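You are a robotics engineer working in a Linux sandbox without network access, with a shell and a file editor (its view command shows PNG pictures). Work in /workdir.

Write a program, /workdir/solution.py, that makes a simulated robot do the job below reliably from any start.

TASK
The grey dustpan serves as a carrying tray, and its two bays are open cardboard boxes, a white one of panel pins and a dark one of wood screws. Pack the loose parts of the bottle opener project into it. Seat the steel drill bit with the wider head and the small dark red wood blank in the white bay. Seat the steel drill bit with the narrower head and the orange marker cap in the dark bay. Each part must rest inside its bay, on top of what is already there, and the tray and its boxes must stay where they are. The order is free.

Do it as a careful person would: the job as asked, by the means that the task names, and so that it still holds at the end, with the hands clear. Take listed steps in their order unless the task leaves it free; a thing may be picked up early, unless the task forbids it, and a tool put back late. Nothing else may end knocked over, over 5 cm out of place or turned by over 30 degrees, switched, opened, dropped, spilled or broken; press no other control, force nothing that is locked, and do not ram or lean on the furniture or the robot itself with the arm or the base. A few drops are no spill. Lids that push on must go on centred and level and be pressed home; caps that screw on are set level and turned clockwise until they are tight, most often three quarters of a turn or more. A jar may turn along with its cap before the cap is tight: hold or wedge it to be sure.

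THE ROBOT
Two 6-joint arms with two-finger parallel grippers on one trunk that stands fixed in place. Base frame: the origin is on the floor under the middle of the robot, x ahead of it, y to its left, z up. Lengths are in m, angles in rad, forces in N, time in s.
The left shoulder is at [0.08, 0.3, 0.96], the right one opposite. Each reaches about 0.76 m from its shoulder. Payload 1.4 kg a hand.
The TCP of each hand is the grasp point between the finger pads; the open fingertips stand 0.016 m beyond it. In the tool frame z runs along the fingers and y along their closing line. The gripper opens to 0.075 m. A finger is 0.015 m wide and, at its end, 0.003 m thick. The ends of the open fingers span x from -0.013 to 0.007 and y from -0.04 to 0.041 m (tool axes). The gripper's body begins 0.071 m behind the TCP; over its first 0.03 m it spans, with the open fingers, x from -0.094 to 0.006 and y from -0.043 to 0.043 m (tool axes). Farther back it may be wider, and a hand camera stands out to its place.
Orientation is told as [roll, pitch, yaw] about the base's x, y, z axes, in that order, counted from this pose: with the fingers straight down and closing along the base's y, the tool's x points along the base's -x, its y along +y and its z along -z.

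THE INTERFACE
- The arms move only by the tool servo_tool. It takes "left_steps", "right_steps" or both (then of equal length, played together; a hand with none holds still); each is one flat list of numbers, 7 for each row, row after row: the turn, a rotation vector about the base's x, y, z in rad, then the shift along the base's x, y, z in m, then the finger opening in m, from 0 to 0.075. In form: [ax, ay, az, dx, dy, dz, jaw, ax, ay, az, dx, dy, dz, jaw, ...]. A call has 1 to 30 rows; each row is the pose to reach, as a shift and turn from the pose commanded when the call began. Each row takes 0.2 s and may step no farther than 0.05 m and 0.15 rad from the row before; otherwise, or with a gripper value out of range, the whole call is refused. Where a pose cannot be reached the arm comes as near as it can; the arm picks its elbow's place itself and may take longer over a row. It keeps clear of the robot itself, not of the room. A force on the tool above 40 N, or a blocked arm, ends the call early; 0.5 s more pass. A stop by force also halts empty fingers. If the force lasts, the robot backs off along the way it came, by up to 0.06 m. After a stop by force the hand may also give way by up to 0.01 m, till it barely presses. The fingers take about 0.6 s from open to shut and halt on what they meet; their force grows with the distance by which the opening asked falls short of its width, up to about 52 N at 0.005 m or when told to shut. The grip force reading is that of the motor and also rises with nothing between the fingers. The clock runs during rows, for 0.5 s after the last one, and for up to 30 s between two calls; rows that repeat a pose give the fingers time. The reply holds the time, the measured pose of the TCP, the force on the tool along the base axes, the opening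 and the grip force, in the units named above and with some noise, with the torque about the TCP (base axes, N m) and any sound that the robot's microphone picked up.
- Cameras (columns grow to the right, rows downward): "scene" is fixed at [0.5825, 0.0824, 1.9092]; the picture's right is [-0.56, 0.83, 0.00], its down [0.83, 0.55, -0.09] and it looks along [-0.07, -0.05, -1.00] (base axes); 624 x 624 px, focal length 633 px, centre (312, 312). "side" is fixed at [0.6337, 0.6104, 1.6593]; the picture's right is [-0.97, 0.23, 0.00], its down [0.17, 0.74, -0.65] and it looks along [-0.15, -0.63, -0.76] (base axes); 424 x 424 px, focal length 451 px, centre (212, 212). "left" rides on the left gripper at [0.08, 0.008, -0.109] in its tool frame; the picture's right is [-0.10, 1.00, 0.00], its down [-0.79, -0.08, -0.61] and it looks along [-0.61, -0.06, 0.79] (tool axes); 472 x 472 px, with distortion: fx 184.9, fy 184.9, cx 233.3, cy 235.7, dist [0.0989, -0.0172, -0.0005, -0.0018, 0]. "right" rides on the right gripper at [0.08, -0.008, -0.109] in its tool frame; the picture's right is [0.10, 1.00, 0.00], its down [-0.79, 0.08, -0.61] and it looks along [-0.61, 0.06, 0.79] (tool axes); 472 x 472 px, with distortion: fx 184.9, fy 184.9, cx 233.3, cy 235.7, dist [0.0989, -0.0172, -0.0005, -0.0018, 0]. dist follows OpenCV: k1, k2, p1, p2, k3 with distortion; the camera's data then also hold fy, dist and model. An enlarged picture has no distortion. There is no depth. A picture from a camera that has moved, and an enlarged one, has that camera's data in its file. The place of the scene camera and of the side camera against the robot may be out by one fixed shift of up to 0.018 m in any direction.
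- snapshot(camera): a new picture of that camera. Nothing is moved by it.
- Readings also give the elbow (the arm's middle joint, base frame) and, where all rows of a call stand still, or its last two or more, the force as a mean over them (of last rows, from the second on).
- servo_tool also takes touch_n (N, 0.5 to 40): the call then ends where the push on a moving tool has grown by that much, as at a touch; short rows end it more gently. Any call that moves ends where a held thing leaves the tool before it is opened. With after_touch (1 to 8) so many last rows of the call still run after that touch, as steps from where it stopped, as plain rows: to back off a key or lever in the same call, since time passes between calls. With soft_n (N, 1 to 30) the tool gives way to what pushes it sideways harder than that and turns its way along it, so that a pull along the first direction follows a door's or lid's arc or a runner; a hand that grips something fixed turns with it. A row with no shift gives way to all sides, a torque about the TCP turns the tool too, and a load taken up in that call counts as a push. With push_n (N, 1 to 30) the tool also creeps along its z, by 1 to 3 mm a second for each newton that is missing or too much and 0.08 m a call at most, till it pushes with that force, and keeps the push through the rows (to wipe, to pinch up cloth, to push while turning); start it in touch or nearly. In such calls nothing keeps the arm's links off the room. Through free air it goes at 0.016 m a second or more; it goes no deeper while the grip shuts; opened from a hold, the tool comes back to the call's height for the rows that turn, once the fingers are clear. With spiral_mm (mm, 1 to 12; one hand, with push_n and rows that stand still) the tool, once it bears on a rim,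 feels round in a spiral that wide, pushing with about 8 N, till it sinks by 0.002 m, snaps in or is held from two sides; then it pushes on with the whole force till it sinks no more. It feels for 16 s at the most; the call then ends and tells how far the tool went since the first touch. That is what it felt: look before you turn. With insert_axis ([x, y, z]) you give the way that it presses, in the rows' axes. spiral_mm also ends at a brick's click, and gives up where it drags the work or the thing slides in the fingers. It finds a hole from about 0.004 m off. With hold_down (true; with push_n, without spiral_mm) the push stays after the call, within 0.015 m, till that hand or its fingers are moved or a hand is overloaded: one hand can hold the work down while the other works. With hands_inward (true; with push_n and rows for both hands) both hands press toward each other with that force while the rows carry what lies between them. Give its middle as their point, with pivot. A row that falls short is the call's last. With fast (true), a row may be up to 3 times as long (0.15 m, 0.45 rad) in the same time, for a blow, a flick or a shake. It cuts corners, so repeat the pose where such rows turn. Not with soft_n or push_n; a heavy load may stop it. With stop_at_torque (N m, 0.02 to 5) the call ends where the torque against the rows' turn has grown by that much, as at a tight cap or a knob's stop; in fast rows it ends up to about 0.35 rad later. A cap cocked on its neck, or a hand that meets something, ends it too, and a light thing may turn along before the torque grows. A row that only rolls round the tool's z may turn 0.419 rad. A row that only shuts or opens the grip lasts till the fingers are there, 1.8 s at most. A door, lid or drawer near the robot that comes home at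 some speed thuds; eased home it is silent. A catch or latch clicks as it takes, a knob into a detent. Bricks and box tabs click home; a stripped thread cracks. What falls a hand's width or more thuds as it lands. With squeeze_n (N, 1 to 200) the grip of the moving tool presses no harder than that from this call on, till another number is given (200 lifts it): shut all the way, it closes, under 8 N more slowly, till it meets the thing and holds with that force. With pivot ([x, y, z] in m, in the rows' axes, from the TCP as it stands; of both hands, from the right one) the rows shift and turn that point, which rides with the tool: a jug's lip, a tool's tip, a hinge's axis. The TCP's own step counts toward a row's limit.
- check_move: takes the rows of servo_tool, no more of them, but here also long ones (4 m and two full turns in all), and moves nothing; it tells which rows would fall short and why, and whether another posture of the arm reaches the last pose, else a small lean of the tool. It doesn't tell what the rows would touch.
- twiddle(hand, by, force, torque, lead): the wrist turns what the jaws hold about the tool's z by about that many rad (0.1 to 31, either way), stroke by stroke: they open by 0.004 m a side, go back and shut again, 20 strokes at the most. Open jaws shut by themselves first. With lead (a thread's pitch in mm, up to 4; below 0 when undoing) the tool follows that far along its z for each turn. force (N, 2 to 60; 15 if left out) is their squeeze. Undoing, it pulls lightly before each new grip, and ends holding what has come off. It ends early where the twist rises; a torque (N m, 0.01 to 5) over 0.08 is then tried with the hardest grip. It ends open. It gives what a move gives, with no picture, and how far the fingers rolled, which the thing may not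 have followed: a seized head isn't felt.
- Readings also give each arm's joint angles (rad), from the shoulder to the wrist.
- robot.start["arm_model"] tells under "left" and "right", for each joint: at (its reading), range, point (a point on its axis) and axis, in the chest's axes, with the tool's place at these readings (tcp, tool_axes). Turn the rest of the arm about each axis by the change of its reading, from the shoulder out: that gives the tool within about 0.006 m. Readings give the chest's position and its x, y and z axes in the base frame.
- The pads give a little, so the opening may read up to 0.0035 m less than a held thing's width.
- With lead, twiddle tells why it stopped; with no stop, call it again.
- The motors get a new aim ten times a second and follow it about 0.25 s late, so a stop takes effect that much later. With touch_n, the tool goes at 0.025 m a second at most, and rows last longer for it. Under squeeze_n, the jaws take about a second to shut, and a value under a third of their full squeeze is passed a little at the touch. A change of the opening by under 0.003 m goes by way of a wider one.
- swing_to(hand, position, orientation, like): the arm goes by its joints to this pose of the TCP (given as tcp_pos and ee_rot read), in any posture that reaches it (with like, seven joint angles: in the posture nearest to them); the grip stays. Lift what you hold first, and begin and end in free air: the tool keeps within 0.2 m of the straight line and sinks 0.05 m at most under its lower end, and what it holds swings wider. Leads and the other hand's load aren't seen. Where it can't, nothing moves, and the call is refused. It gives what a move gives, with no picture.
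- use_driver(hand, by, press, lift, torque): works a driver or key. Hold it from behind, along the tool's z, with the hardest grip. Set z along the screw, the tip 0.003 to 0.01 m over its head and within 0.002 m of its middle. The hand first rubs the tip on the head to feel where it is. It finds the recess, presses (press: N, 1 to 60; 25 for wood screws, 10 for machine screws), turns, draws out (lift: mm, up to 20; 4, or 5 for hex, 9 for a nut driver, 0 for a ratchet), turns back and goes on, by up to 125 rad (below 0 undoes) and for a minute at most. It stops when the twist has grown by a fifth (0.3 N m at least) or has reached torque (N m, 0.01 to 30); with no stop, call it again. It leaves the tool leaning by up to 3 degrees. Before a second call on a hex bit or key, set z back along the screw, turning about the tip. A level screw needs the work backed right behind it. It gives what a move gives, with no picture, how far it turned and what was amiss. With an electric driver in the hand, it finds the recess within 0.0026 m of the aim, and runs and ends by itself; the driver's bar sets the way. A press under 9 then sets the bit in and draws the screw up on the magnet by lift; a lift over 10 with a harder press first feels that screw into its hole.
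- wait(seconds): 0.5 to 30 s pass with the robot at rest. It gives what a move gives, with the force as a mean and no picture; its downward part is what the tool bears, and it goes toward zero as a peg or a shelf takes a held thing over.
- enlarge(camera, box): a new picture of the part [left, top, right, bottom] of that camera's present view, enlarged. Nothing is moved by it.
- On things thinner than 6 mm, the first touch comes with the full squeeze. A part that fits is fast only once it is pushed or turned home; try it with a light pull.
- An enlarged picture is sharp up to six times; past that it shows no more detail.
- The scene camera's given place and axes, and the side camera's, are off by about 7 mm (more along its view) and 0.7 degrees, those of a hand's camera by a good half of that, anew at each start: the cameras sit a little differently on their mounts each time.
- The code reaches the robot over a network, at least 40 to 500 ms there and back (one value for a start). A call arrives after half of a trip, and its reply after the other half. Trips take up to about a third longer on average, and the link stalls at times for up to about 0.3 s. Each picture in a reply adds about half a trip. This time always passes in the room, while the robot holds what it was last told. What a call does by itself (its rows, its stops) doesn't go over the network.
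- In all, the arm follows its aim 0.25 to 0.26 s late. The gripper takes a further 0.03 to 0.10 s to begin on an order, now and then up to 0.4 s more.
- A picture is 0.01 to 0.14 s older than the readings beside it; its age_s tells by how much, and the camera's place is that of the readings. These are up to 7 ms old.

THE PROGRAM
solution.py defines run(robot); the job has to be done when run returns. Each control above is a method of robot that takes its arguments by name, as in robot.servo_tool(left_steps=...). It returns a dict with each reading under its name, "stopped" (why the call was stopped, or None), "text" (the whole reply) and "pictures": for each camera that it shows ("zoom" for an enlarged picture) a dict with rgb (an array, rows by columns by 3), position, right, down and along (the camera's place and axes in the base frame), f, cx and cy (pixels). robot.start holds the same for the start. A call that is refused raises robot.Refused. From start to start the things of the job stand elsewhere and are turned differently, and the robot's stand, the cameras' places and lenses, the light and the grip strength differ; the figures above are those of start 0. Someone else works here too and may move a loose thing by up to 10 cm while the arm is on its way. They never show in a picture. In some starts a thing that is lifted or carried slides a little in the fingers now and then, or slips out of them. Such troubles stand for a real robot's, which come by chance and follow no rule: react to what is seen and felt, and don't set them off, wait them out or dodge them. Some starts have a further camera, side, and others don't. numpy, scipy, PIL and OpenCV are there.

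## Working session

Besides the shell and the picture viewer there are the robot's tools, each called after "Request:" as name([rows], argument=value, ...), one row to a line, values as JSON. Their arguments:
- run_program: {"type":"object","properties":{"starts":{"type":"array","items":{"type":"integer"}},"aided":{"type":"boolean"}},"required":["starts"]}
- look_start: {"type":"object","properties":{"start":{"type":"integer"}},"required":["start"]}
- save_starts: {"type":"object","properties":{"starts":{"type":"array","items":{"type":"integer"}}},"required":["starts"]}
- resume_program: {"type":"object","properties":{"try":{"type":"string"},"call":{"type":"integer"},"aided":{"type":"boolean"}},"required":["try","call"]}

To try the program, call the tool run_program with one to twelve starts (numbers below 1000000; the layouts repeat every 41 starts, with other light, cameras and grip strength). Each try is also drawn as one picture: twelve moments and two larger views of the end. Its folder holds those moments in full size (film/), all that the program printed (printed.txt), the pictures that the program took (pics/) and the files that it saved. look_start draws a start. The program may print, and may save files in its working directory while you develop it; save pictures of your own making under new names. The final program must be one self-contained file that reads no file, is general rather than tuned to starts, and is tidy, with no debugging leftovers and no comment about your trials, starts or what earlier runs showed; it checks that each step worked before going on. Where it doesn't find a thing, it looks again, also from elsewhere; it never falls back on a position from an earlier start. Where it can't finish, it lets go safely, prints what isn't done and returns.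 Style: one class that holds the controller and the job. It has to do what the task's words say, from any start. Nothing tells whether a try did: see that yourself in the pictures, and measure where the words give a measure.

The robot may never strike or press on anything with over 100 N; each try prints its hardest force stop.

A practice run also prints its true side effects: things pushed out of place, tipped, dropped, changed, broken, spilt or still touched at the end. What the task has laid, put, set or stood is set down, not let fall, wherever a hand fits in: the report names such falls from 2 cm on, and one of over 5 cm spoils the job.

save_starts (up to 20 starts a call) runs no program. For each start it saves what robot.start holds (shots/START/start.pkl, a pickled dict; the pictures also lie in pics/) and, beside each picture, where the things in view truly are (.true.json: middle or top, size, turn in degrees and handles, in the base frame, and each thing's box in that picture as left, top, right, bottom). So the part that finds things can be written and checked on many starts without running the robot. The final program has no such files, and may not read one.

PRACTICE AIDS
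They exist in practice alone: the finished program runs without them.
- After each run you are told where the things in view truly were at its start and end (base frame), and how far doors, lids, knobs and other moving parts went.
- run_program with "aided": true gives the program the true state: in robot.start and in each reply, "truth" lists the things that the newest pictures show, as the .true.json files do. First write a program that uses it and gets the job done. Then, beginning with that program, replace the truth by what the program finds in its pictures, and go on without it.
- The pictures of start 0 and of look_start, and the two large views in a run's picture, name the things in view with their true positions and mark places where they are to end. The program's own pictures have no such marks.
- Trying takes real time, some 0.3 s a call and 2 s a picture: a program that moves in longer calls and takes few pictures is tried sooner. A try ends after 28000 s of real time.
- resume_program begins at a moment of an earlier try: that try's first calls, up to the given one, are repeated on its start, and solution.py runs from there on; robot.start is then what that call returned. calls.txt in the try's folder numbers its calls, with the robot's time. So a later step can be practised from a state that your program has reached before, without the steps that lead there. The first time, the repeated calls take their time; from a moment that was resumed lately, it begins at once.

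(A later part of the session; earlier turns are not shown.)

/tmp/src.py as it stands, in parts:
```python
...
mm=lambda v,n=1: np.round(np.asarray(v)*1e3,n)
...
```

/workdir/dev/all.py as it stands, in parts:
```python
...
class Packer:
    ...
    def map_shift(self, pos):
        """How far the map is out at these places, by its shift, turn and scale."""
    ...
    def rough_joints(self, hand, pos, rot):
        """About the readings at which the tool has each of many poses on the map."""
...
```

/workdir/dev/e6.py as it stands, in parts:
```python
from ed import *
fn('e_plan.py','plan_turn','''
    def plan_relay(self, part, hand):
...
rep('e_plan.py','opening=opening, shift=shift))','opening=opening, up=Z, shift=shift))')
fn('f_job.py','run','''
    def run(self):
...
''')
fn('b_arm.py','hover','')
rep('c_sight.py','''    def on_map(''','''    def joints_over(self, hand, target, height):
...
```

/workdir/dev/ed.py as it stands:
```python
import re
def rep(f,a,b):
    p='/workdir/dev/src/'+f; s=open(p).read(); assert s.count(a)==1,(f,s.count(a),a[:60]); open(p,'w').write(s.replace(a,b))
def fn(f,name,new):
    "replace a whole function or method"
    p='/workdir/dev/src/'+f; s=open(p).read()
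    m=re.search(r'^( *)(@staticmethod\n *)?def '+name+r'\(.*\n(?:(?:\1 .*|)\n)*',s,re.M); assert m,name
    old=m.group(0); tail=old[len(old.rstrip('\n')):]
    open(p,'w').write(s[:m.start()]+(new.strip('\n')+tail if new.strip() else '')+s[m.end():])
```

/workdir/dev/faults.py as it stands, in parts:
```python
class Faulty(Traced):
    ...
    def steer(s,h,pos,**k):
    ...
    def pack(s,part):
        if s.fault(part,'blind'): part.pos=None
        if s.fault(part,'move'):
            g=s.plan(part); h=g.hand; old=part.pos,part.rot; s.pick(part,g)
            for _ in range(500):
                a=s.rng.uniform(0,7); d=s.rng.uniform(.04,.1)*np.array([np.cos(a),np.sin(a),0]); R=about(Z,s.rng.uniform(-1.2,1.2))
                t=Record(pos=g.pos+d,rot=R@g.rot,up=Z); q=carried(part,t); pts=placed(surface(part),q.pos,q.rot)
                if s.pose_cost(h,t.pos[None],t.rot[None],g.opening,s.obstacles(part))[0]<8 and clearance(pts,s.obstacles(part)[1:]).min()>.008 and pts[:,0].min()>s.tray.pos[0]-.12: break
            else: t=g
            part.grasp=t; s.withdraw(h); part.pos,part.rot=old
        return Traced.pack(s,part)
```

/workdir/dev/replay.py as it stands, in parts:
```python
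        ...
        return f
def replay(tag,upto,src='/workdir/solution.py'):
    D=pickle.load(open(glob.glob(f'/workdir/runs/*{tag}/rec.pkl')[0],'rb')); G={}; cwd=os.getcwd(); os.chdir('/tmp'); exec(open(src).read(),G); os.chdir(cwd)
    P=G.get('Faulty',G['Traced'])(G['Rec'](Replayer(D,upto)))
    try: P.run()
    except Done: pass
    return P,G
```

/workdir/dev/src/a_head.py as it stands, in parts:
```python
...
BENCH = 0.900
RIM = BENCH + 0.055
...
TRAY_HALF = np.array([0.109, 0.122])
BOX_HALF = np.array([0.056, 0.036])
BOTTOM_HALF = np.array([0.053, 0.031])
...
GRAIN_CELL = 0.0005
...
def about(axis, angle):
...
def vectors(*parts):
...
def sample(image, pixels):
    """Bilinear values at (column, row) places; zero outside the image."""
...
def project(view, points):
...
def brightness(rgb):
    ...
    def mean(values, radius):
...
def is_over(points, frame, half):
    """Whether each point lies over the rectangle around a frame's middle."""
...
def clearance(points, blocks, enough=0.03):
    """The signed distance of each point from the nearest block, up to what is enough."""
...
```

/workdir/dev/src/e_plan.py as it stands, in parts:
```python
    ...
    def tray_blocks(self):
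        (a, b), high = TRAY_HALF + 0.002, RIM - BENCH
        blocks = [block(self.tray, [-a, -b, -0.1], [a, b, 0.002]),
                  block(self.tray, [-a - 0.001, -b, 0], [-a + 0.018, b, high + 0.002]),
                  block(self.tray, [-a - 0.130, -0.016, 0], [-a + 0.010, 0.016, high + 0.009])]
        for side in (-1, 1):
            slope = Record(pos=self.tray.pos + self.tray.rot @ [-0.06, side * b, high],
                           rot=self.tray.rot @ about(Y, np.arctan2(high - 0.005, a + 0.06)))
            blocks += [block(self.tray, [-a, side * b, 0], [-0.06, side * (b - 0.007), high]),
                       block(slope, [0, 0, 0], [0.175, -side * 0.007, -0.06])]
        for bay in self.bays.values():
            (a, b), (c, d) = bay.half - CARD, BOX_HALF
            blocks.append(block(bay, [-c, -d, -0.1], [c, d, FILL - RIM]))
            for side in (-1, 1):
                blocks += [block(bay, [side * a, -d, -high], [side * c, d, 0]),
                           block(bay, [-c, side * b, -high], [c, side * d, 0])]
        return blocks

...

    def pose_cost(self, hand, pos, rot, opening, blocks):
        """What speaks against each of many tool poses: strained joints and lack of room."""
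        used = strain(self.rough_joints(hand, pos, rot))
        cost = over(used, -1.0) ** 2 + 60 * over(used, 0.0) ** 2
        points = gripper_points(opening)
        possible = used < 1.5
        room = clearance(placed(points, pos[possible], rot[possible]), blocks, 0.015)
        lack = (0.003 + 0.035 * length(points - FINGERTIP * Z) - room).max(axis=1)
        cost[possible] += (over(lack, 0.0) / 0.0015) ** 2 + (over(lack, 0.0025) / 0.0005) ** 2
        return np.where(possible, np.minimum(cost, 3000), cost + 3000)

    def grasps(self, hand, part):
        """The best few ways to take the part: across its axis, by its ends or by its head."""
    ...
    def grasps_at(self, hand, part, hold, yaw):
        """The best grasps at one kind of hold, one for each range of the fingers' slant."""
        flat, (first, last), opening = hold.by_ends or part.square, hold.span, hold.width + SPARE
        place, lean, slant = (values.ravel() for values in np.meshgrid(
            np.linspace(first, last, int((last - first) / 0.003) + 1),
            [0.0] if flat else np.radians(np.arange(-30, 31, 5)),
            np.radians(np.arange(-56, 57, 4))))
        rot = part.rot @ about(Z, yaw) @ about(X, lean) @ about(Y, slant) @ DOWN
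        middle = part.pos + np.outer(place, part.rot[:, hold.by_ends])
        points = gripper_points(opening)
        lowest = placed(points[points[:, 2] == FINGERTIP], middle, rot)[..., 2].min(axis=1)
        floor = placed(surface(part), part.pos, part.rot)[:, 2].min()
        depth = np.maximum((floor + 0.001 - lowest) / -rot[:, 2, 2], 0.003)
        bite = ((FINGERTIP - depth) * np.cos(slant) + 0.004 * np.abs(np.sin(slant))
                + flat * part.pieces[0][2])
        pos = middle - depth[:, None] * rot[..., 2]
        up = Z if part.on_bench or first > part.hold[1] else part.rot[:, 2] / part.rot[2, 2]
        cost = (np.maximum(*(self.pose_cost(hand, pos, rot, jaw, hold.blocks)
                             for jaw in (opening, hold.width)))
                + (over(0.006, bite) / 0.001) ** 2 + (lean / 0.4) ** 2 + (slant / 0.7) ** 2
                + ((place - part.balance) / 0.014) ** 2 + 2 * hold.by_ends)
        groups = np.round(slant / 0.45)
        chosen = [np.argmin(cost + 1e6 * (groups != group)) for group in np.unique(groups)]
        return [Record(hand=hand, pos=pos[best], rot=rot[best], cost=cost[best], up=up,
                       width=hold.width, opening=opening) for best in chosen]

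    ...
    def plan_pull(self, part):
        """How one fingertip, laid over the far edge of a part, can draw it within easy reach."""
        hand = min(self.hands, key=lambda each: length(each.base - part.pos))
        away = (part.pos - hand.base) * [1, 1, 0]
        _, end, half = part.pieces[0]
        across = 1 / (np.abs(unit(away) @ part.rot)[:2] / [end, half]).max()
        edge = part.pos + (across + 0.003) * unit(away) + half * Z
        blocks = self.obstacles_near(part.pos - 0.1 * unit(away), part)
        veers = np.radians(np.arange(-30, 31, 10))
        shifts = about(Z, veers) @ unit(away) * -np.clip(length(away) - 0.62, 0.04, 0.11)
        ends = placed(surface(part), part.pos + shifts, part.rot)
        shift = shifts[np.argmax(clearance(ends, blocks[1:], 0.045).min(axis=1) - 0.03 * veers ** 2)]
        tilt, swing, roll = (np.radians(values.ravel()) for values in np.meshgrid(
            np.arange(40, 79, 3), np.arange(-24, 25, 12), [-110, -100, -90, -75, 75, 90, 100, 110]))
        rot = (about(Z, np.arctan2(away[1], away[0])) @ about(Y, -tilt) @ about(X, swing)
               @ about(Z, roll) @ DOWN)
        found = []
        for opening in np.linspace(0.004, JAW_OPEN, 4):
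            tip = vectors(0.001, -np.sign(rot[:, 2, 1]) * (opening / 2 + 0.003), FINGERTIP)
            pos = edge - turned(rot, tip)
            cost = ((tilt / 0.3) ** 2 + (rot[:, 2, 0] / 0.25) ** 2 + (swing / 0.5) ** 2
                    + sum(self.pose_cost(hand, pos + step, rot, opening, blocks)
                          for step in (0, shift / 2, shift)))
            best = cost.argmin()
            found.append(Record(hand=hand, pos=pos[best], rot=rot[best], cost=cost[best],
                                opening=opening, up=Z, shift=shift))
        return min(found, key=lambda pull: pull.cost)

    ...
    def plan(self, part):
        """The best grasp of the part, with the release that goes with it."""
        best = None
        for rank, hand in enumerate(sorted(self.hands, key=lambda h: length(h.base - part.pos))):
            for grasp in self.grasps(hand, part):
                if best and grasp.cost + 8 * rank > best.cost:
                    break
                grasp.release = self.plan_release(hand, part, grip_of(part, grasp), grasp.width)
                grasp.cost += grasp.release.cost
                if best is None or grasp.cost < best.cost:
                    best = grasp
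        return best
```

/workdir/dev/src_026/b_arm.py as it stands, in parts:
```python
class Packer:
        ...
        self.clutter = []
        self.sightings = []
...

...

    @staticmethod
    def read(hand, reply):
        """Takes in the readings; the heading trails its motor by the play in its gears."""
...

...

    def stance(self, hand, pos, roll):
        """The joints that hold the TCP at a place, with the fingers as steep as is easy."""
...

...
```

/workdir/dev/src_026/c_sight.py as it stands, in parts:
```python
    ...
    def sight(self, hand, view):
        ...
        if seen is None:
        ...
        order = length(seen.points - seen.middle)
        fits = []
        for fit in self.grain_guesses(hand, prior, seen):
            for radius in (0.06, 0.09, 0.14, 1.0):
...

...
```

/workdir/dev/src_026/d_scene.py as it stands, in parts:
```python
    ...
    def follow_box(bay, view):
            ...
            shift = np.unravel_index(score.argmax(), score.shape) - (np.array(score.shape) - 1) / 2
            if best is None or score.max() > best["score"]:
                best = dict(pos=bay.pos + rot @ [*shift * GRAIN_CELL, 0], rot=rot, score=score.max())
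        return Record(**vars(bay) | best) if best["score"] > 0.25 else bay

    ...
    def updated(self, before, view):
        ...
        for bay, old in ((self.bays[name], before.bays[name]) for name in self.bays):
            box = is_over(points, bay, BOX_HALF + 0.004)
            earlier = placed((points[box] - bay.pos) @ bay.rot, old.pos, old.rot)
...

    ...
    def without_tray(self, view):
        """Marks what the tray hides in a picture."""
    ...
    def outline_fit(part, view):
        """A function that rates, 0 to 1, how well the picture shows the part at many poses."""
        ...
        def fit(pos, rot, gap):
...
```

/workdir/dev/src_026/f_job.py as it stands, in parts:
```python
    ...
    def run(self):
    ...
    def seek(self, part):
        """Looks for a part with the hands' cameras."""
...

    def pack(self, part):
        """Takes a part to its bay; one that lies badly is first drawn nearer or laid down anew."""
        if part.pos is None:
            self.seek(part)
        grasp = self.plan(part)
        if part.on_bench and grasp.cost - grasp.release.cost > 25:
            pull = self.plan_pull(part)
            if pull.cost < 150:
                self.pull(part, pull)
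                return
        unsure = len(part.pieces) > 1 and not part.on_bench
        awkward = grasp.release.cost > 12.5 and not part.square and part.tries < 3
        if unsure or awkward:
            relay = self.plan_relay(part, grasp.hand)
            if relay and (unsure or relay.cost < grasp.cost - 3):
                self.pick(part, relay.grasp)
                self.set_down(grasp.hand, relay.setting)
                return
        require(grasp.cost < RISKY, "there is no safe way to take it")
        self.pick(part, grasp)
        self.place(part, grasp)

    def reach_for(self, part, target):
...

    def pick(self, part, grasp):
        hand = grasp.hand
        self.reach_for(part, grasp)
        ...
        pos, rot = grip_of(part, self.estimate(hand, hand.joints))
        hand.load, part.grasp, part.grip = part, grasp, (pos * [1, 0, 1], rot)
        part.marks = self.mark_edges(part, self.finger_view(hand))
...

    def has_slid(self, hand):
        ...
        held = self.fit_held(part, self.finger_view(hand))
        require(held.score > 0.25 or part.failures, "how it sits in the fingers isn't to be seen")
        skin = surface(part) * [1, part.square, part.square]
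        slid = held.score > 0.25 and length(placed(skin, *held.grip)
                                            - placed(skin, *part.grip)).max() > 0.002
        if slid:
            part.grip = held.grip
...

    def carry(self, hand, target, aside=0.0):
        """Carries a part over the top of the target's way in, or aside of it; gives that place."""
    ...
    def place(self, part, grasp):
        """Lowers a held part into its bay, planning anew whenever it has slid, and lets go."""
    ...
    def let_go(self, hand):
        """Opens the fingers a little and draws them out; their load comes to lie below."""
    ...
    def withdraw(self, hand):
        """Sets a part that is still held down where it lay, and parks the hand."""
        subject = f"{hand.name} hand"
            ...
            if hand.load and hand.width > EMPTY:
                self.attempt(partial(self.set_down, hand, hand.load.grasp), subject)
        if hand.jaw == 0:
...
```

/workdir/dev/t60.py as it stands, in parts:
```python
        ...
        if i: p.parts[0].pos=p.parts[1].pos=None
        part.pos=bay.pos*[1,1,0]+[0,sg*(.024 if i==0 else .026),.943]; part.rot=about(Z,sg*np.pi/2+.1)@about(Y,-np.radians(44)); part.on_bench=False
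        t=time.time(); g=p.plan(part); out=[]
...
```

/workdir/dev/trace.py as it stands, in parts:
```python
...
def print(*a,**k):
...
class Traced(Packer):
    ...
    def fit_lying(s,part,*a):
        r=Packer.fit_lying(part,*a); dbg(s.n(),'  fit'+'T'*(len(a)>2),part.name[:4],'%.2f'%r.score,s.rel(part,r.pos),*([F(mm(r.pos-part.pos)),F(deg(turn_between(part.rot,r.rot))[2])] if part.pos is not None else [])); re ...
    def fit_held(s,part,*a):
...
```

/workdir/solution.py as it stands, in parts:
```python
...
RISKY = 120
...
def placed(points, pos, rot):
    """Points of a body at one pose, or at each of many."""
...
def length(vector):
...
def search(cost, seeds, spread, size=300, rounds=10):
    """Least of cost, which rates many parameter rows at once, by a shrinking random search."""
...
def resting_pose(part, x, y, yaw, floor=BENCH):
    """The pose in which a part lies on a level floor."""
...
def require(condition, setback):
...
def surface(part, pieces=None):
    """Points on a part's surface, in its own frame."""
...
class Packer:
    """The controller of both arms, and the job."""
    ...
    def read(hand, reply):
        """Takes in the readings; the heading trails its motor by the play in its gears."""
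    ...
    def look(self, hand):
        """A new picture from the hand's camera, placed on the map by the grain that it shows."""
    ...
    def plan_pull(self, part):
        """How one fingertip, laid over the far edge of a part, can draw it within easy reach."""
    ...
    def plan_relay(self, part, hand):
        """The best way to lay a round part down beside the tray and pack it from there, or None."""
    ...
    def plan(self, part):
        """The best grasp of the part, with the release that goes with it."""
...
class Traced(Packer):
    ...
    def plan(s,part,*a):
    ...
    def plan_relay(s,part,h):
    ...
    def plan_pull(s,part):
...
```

```bash
cd /workdir/dev && tail -22 /tmp/dbg.txt | cut -c1-250
```

```text
#178 LETGO [15 -17 947]t121 [11 -20 941]t133
#183   fit narr 0.39 [-196 543 908] [-208.8 557.8 -7.0] [-74.5]
#184   fit narr 0.36 [-160 507 908] [-172.2 522.4 -7.0] [3.9]
#185   fit narr 0.37 [-199 -318 908] [-211.6 -303.2 -7.0] [-92.5]
#186   fit narr 0.42 [-427 -297 908] [-439.8 -281.6 -7.0] [91.5]
#186 FOUND narr False [9 -22 943] t132 [11 -20 941]t133
#187   fit mark 0.89 [-101 -142 907] [-0.0 0.0 0.0] [0.0]
#187 PLAN narr [11 -20 941]t133 l w10 544 65 tilt [64] [0 0 6] [167 -22 13]
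#187 TURN None
SAY Setback (narrow drill bit): there is no safe way to take it
SAY [ 0.60323906 -0.13604687  0.94291867] [-0.0372258  -0.74221188  0.66913061] [ 0.59464636 -0.11364715  0.955     ] [ 0.614027   -0.05128117  0.9       ]
SAY [962.   0. 921.] [40. 42. 21.]
SAY [890. 296. 921.] [78. 78. 21.]
SAY [ 814. -273.  921.] [48. 67. 21.]
SAY [611. 406. 921.] [45. 45. 21.]
SAY [ 553. -418.  907.] [25.  7.  7.]
SAY 10.0 5088.012723959134 15.812464754307888
SAY 10.0 5090.8119755727685 15.220744114569428
SAY 10.0 5122.3386983913915 21.739803102401275
SAY 20.0 5230.99206433942 8.834845672756604
SAY 20.0 5259.34673791379 5.77941678898948
SAY [(np.float64(10.0), np.float64(5088.012723959134)), (np.float64(10.0), np.float64(5090.8119755727685)), (np.float64(10.0), np.float64(5122.3386983913915)), (np.float64(20.0), np.float64(5230.99206433942)), (np.float64(20.0), np.float64(5259.34673
```

```bash
cd /workdir/dev && python - <<'E'
from replay import *
P,G=replay('027_start209',187); G.pop('print'); globals().update(G)
part=P.parts[2]; h=P.hands[1]
print(P.map_error,h.bias,h.base,P.map_shift(part.pos))
for yaw in (-80,-84,-88,-93):
    part.rot=about(Z,np.radians(yaw))@about(Y,-np.radians(42))
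    print(yaw,[(int(mm(g.width)),int(g.cost),P.rough_joints(h,g.pos,g.rot).round(2)) for g in P.grasps(h,part)[:2]])
E
```

```text
[-0.03027201 -0.00696441  0.00214574  0.00446645 -0.0056809  -0.01119831 -0.00583492] [ 0.00968027 -0.00053596  0.00174996 -0.02488227  0.00064577 -0.00838853] [ 0.0599 -0.3002  0.9601] [-0.03205822 -0.00639855  0.00130607]
-80 [(20, 51, array([ 0.37,  1.  ,  0.3 ,  1.1 , -0.73, -1.35])), (10, 168, array([ 0.41,  1.07,  0.29,  1.11, -0.62, -1.43]))]
-84 [(20, 3940, array([ 0.4 ,  1.16, -0.19,  1.31, -0.85, -1.47])), (10, 4039, array([ 0.4 ,  1.19, -0.23,  1.31, -0.71, -1.49]))]
-88 [(10, 4746, array([ 0.35,  1.19, -0.41,  1.34, -0.44, -1.52])), (10, 4769, array([ 0.37,  1.17, -0.41,  1.36, -0.59, -1.54]))]
-93 [(10, 5090, array([ 0.28,  1.19, -0.48,  1.35, -0.17, -1.54])), (10, 5093, array([ 0.33,  1.19, -0.48,  1.35,  0.16,  1.56]))]
```

```bash
cd /workdir/dev && python - <<'E'
from ed import *
rep('e_plan.py','[0.0] if flat else np.radians(np.arange(-30, 31, 5)),','[0.0] if flat else np.radians(np.arange(-30, 31, 5) * (1 if part.on_bench else 2)),')
E
cd /workdir; sed -i 's/sg\*np.pi\/2+.1/sg*np.pi\/2-.08/; s/\[0,sg\*(.024/[.008,sg*(.024/' dev/t60.py; (python dev/t60.py 4 2 > /tmp/a.txt 2>&1 &  python dev/t60.py 7 1 > /tmp/b.txt 2>&1; wait); cat /tmp/a.txt /tmp/b.txt
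```

```text
[0.62 0.  ] wide 1 l w35 32 8 | l 35/32 35/51 35/111 35/134 10/150 relay w35 32 12 | r 35/76 10/149 10/173 35/342 10/437 relay w35 76 19
[0.62 0.  ] wide -1 l w10 64 9 | l 10/64 10/66 35/164 10/172 35/191 relay - | r 35/141 10/154 10/164 35/171 35/201 relay -
[0.62 0.  ] narr 1 r w20 6 5 | l 20/120 20/140 20/501 10/3233 20/3464 relay - | r 20/6 10/32 20/39 10/58 20/109 relay -
[0.62 0.  ] narr -1 r w20 16 5 | l 20/239 10/670 10/791 20/927 10/3001 relay - | r 20/16 20/20 10/91 20/98 20/106 relay -
[0.57 0.05] wide 1 l w35 32 6 | l 35/32 35/38 10/53 10/100 35/101 relay w35 32 9 | r 35/35 10/61 10/72 35/110 10/294 relay w35 35 11
[0.57 0.05] wide -1 l w10 18 4 | l 10/18 35/45 10/51 35/56 10/93 relay - | r 35/141 10/149 10/164 35/168 35/201 relay -
[0.57 0.05] narr 1 r w10 4 5 | l 20/82 20/100 20/108 20/109 20/125 relay - | r 10/4 20/5 20/30 10/58 10/68 relay -
[0.57 0.05] narr -1 r w20 16 4 | l 20/15 20/103 10/123 10/240 10/260 relay - | r 20/16 20/20 10/23 20/83 20/106 relay -
[ 0.67 -0.05] wide 1 l w35 86 15 | l 35/86 35/173 35/1070 10/1438 10/3009 relay w35 86 28 | r 35/369 10/388 10/434 35/438 10/735 relay -
[ 0.67 -0.05] wide -1 r w35 182 10 | l 35/261 10/281 35/635 10/794 35/3003 relay - | r 35/182 10/201 35/208 10/210 35/226 relay -
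[ 0.67 -0.05] narr 1 r w20 16 6 | l 20/8101 20/8248 20/8357 20/8697 10/8721 relay - | r 20/16 20/53 20/109 10/133 10/156 relay -
[ 0.67 -0.05] narr -1 r w20 22 7 | l 10/3086 10/3290 10/5217 10/5434 10/5448 relay - | r 20/22 20/25 20/106 20/116 20/157 relay -
[ 0.62 -0.05] wide 1 r w35 36 6 | l 35/32 35/56 35/126 35/129 10/187 relay w35 32 14 | r 35/36 35/37 10/62 10/108 10/182 relay w35 36 12
[ 0.62 -0.05] wide -1 l w10 86 14 | l 10/86 35/165 10/196 35/227 10/272 relay - | r 35/141 10/149 10/164 35/168 35/201 relay -
[ 0.62 -0.05] narr 1 r w20 6 4 | l 20/5864 20/5909 20/6336 20/6393 20/6409 relay - | r 20/6 10/31 20/39 10/58 20/105 relay -
[ 0.62 -0.05] narr -1 r w20 16 4 | l 10/1859 10/2880 10/3002 20/3009 20/4636 relay - | r 20/16 20/20 10/91 20/98 20/106 relay -
```

```bash
cd /workdir/dev && python - <<'E'
from ed import *
fn('f_job.py','pack','''
    def pack(self, part):
        """Takes a part to its bay; one that lies badly is first drawn nearer or laid down anew."""
        if part.pos is None:
            self.seek(part)
        grasp = self.plan(part)
        if part.on_bench and grasp.cost - grasp.release.cost > 25:
            pull = self.plan_pull(part)
            if pull.cost < 150:
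                self.pull(part, pull)
                return
        unsure = len(part.pieces) > 1 and not part.on_bench
        awkward = grasp.release.cost > 12.5 and not part.square and part.tries < 3
        relay = self.plan_relay(part, grasp.hand) if unsure or awkward else None
        if relay and (unsure or relay.cost < grasp.cost - 3):
            self.pick(part, relay.grasp, refuge=relay.setting)
            self.set_down(grasp.hand)
        else:
            require(grasp.cost < RISKY, "there is no safe way to take it")
            self.pick(part, grasp, refuge=grasp if part.on_bench else grasp.release)
            self.place(part, grasp)
''')
rep('f_job.py','''    def pick(self, part, grasp):
''','''    def pick(self, part, grasp, refuge):
        """Grips and lifts a part; the refuge is a pose in which the hand can set it down again."""
''')
rep('f_job.py','hand.load, part.grasp, part.grip = part, grasp, (pos','hand.load, part.refuge, part.grip = part, refuge, (pos')
rep('f_job.py','''        require(held.score > 0.25 or part.failures, "how it sits in the fingers isn't to be seen")
        skin = surface(part) * [1, part.square, part.square]
        slid = held.score > 0.25 and length(placed(skin, *held.grip)
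                                            - placed(skin, *part.grip)).max() > 0.002
''','''        if held.score < 0.25:
            require(part.failures or not part.on_bench, "how it is held isn't to be seen")
            return False
        skin = surface(part) * [1, part.square, part.square]
        slid = length(placed(skin, *held.grip) - placed(skin, *part.grip)).max() > 0.002
''')
fn('f_job.py','set_down','''
    def set_down(self, hand):
        refuge = hand.load.refuge
        self.carry(hand, refuge)
        self.look(hand)
        self.steer(hand, refuge.pos, up=refuge.up)
        self.let_go(hand)
''')
rep('f_job.py','partial(self.set_down, hand, hand.load.grasp)','partial(self.set_down, hand)')
rep('f_job.py','Sets a part that is still held down where it lay, and parks the hand.','Sets down a part that is still held, and parks the hand.')
E
sed -i 's/s.pick(part,g)/s.pick(part,g,g)/; s/part.grasp=t/part.refuge=t/' faults.py
cat > /workdir/dev/final.sh <<'E'
#!/bin/sh
cd /workdir; { cat dev/src/*.py; printf '\n\ndef run(robot):\n    Packer(robot).run()\n'; } > solution.py
E
chmod +x final.sh; ./final.sh; cd ..; awk 'length>100{print FILENAME": "FNR": "$0}' dev/src/*.py; python -m pyflakes solution.py 2>&1 | head; python -m pycodestyle --max-line-length=100 solution.py 2>&1 | head -5
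```

```text
dev/src/a_head.py: 311:     return placed(vectors([a, -a, -a, -0.06], [[-b], [b]], [0, 0, high, high]).reshape(-1, 3), pos, rot)
dev/src/c_sight.py: 158:         return Record(area=shared.sum() * cell ** 2, image=image, corner=ground[0, 0], cell=cell, eye=view.pos,
dev/src/d_scene.py: 51:         floor, lip = (sample(brightness(view.rgb), project(view, placed(strip, pos, about(Z, yaws))))
dev/src/d_scene.py: 62:             return sum(np.sign(gap) * sample(grey, project(view, placed(edges + gap * outward, *pose)))
dev/src/d_scene.py: 70:         guesses = placed(vectors(-0.025, [-0.057, 0.057], RIM - BENCH), self.tray.pos, self.tray.rot)
dev/src/d_scene.py: 86:             fits.append(Record(pos=guess + rot @ [*middle, 0], rot=rot, half=half, strength=strength))
dev/src/d_scene.py: 104:                 best = dict(pos=bay.pos + rot @ [*shift * GRAIN_CELL, 0], rot=rot, score=score.max())
dev/src/d_scene.py: 191:         covered = np.any([is_over(points, old, BOX_HALF + 0.004) for old in before.bays.values()], 0)
dev/src/d_scene.py: 206:             rating = np.where(is_over(points, bay, BOX_HALF) & (points[..., 2] < RIM), within, rating)
dev/src/e_plan.py: 167:         shift = shifts[np.argmax(clearance(ends, blocks[1:], 0.045).min(axis=1) - 0.03 * veers ** 2)]
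dev/src/f_job.py: 97:         for hand in sorted(self.hands, key=lambda each: length(each.base - self.bays[part.bay].pos)):
python3.13: No module named pyflakes
python3.13: No module named pycodestyle
```

```bash
cd /workdir/dev && python - <<'E'
from ed import *
rep('a_head.py','''    return placed(vectors([a, -a, -a, -0.06], [[-b], [b]], [0, 0, high, high]).reshape(-1, 3), pos, rot)
''','''    corners = vectors([a, -a, -a, TRAY_CREST], [[-b], [b]], [0, 0, high, high])
    return placed(corners.reshape(-1, 3), pos, rot)
''')
rep('a_head.py','BOX_HALF = np','TRAY_CREST = -0.06\nBOX_HALF = np')
rep('e_plan.py','@ [-0.06, side * b, high]','@ [TRAY_CREST, side * b, high]')
rep('e_plan.py','[-0.06, side * (b - 0.007), high]','[TRAY_CREST, side * (b - 0.007), high]')
rep('c_sight.py','''        return Record(area=shared.sum() * cell ** 2, image=image, corner=ground[0, 0], cell=cell, eye=view.pos,
                      middle=ground''','''        return Record(area=shared.sum() * cell ** 2, image=image, corner=ground[0, 0], cell=cell,
                      eye=view.pos, middle=ground''')
rep('d_scene.py','''        floor, lip = (sample(brightness(view.rgb), project(view, placed(strip, pos, about(Z, yaws))))
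''','''        level = brightness(view.rgb)
        floor, lip = (sample(level, project(view, placed(strip, pos, about(Z, yaws))))
''')
rep('d_scene.py','''            return sum(np.sign(gap) * sample(grey, project(view, placed(edges + gap * outward, *pose)))
                       for gap in (-0.008, -0.002, 0.002, 0.008)).mean(axis=1) / 2
''','''            greys = np.array([sample(grey, project(view, placed(edges + gap * outward, *pose)))
                              for gap in (-0.008, -0.002, 0.002, 0.008)])
            return (greys[2:] - greys[:2]).mean(axis=(0, 2))
''')
rep('d_scene.py','''        guesses = placed(vectors(-0.025, [-0.057, 0.057], RIM - BENCH), self.tray.pos, self.tray.rot)
''','''        halves = vectors(-0.025, [-0.057, 0.057], RIM - BENCH)
        guesses = placed(halves, self.tray.pos, self.tray.rot)
''')
rep('d_scene.py','''            fits.append(Record(pos=guess + rot @ [*middle, 0], rot=rot, half=half, strength=strength))
''','''            pos = guess + rot @ [*middle, 0]
            fits.append(Record(pos=pos, rot=rot, half=half, strength=strength))
''')
rep('d_scene.py','''        best = None
        for rot in bay.rot''','''        fits = []
        for rot in bay.rot''')
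rep('d_scene.py','''            if best is None or score.max() > best["score"]:
                best = dict(pos=bay.pos + rot @ [*shift * GRAIN_CELL, 0], rot=rot, score=score.max())
''','''            pos = bay.pos + rot @ [*shift * GRAIN_CELL, 0]
            fits.append(dict(pos=pos, rot=rot, score=score.max()))
        best = max(fits, key=lambda fit: fit["score"])
''')
rep('d_scene.py','''        covered = np.any([is_over(points, old, BOX_HALF + 0.004) for old in before.bays.values()], 0)
''','''        half = BOX_HALF + 0.004
        covered = np.any([is_over(points, old, half) for old in before.bays.values()], axis=0)
''')
rep('d_scene.py','is_over(points, bay, BOX_HALF + 0.004)','is_over(points, bay, half)')
rep('d_scene.py','''            rating = np.where(is_over(points, bay, BOX_HALF) & (points[..., 2] < RIM), within, rating)
''','''            boxed = is_over(points, bay, BOX_HALF) & (points[..., 2] < RIM)
            rating = np.where(boxed, within, rating)
''')
rep('e_plan.py','''        shift = shifts[np.argmax(clearance(ends, blocks[1:], 0.045).min(axis=1) - 0.03 * veers ** 2)]
''','''        room = clearance(ends, blocks[1:], 0.045).min(axis=1)
        shift = shifts[np.argmax(room - 0.03 * veers ** 2)]
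''')
rep('f_job.py','''        for hand in sorted(self.hands, key=lambda each: length(each.base - self.bays[part.bay].pos)):
''','''        for hand in self.hands_by(self.bays[part.bay].pos):
''')
rep('e_plan.py','hand = min(self.hands, key=lambda each: length(each.base - part.pos))','hand = self.hands_by(part.pos)[0]')
rep('e_plan.py','enumerate(sorted(self.hands, key=lambda h: length(h.base - part.pos)))','enumerate(self.hands_by(part.pos))')
rep('e_plan.py','''    def pose_cost(''','''    def hands_by(self, pos):
        """Both hands, the one whose shoulder is nearer to a place first."""
        return sorted(self.hands, key=lambda hand: length(hand.base - pos))

    def pose_cost(''')
E
./final.sh; cat > unused.py <<'E'
import ast,re,collections
s=open('/workdir/solution.py').read(); T=ast.parse(s)
n=collections.Counter(re.findall(r'[A-Za-z_]\w*',re.sub(r'"""[\s\S]*?"""','',s)))
print('once:',[x.name for x in ast.walk(T) if isinstance(x,ast.FunctionDef) and n[x.name]<2],[t.id for x in T.body if isinstance(x,ast.Assign) for t in ast.walk(x.targets[0]) if isinstance(t,ast.Name) and n[t.id]<2])
for f in ast.walk(T):
    if isinstance(f,ast.FunctionDef):
        st={x.id for x in ast.walk(f) if isinstance(x,ast.Name) and isinstance(x.ctx,ast.Store)}|{a.arg for a in f.args.args}
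        ld={x.id for x in ast.walk(f) if isinstance(x,ast.Name) and isinstance(x.ctx,ast.Load)}
        if st-ld-{'_'}: print(f.name,st-ld)
print(len(s.splitlines()),'lines; longest',max(map(len,s.splitlines())))
E
python unused.py; grep -n "lying=\|lying(" src/*.py
```

```text
once: ['__init__'] []
stance {'self'}
1678 lines; longest 100
src/d_scene.py:153:            found = self.fit_lying(part, self.outline_fit(part, self.without_tray(close)), guess)
src/d_scene.py:258:    def fit_lying(part, fit, guess, lying=resting_pose):
src/d_scene.py:261:            pose = lying(part, *trial.T)
src/d_scene.py:270:        pos, rot = lying(part, *place)
src/f_job.py:147:        found = self.fit_lying(part, self.outline_fit(part, view), guess)
```

```bash
cd /workdir/dev && python - <<'E'
from ed import *
fn('d_scene.py','fit_lying','''
    def fit_lying(self, part, view, guess):
        """The pose near the guess (x, y, yaw) in which the part lies, and how well it fits."""
        fit = self.outline_fit(part, view)

        def cost(trial, gap):
            pose = resting_pose(part, *trial.T)
            return -(fit(*pose, gap) + fit(*pose, gap / 2)) / 2

        results = []
        for flip in (0, np.pi)[:len(part.pieces)]:
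            rough, _ = search(partial(cost, gap=0.004), np.add(guess, [0, 0, flip]),
                              [0.006, 0.006, 0.12], 200, 5)
            results.append(search(partial(cost, gap=0.0015), rough, [0.0015, 0.0015, 0.03], 120, 6))
        place, _ = min(results, key=lambda result: result[1])
        pos, rot = resting_pose(part, *place)
        return Record(pos=pos, rot=rot, score=fit(pos[None], rot[None], 0.002)[0])
''')
rep('d_scene.py','self.fit_lying(part, self.outline_fit(part, self.without_tray(close)), guess)','self.fit_lying(part, self.without_tray(close), guess)')
rep('f_job.py','self.fit_lying(part, self.outline_fit(part, view), guess)','self.fit_lying(part, view, guess)')
rep('b_arm.py','    def stance(self, hand','    @staticmethod\n    def stance(hand')
E
sed -i 's/r=Packer.fit_lying(part,\*a)/r=Packer.fit_lying(s,part,*a)/' trace.py; cd ..; dev/mk.sh dev/trace.py; python -c "
import ast;ast.parse(open('solution.py').read())"; cat runs/027_start207/calls.txt | head -3; ls runs/027_start207
```

```text
1 3.2 s servo_tool
2 6.5 s servo_tool
3 6.7 s snapshot
calls.txt
dbg.txt
film
film.png
pics
printed.txt
rec.pkl
solution.py
```

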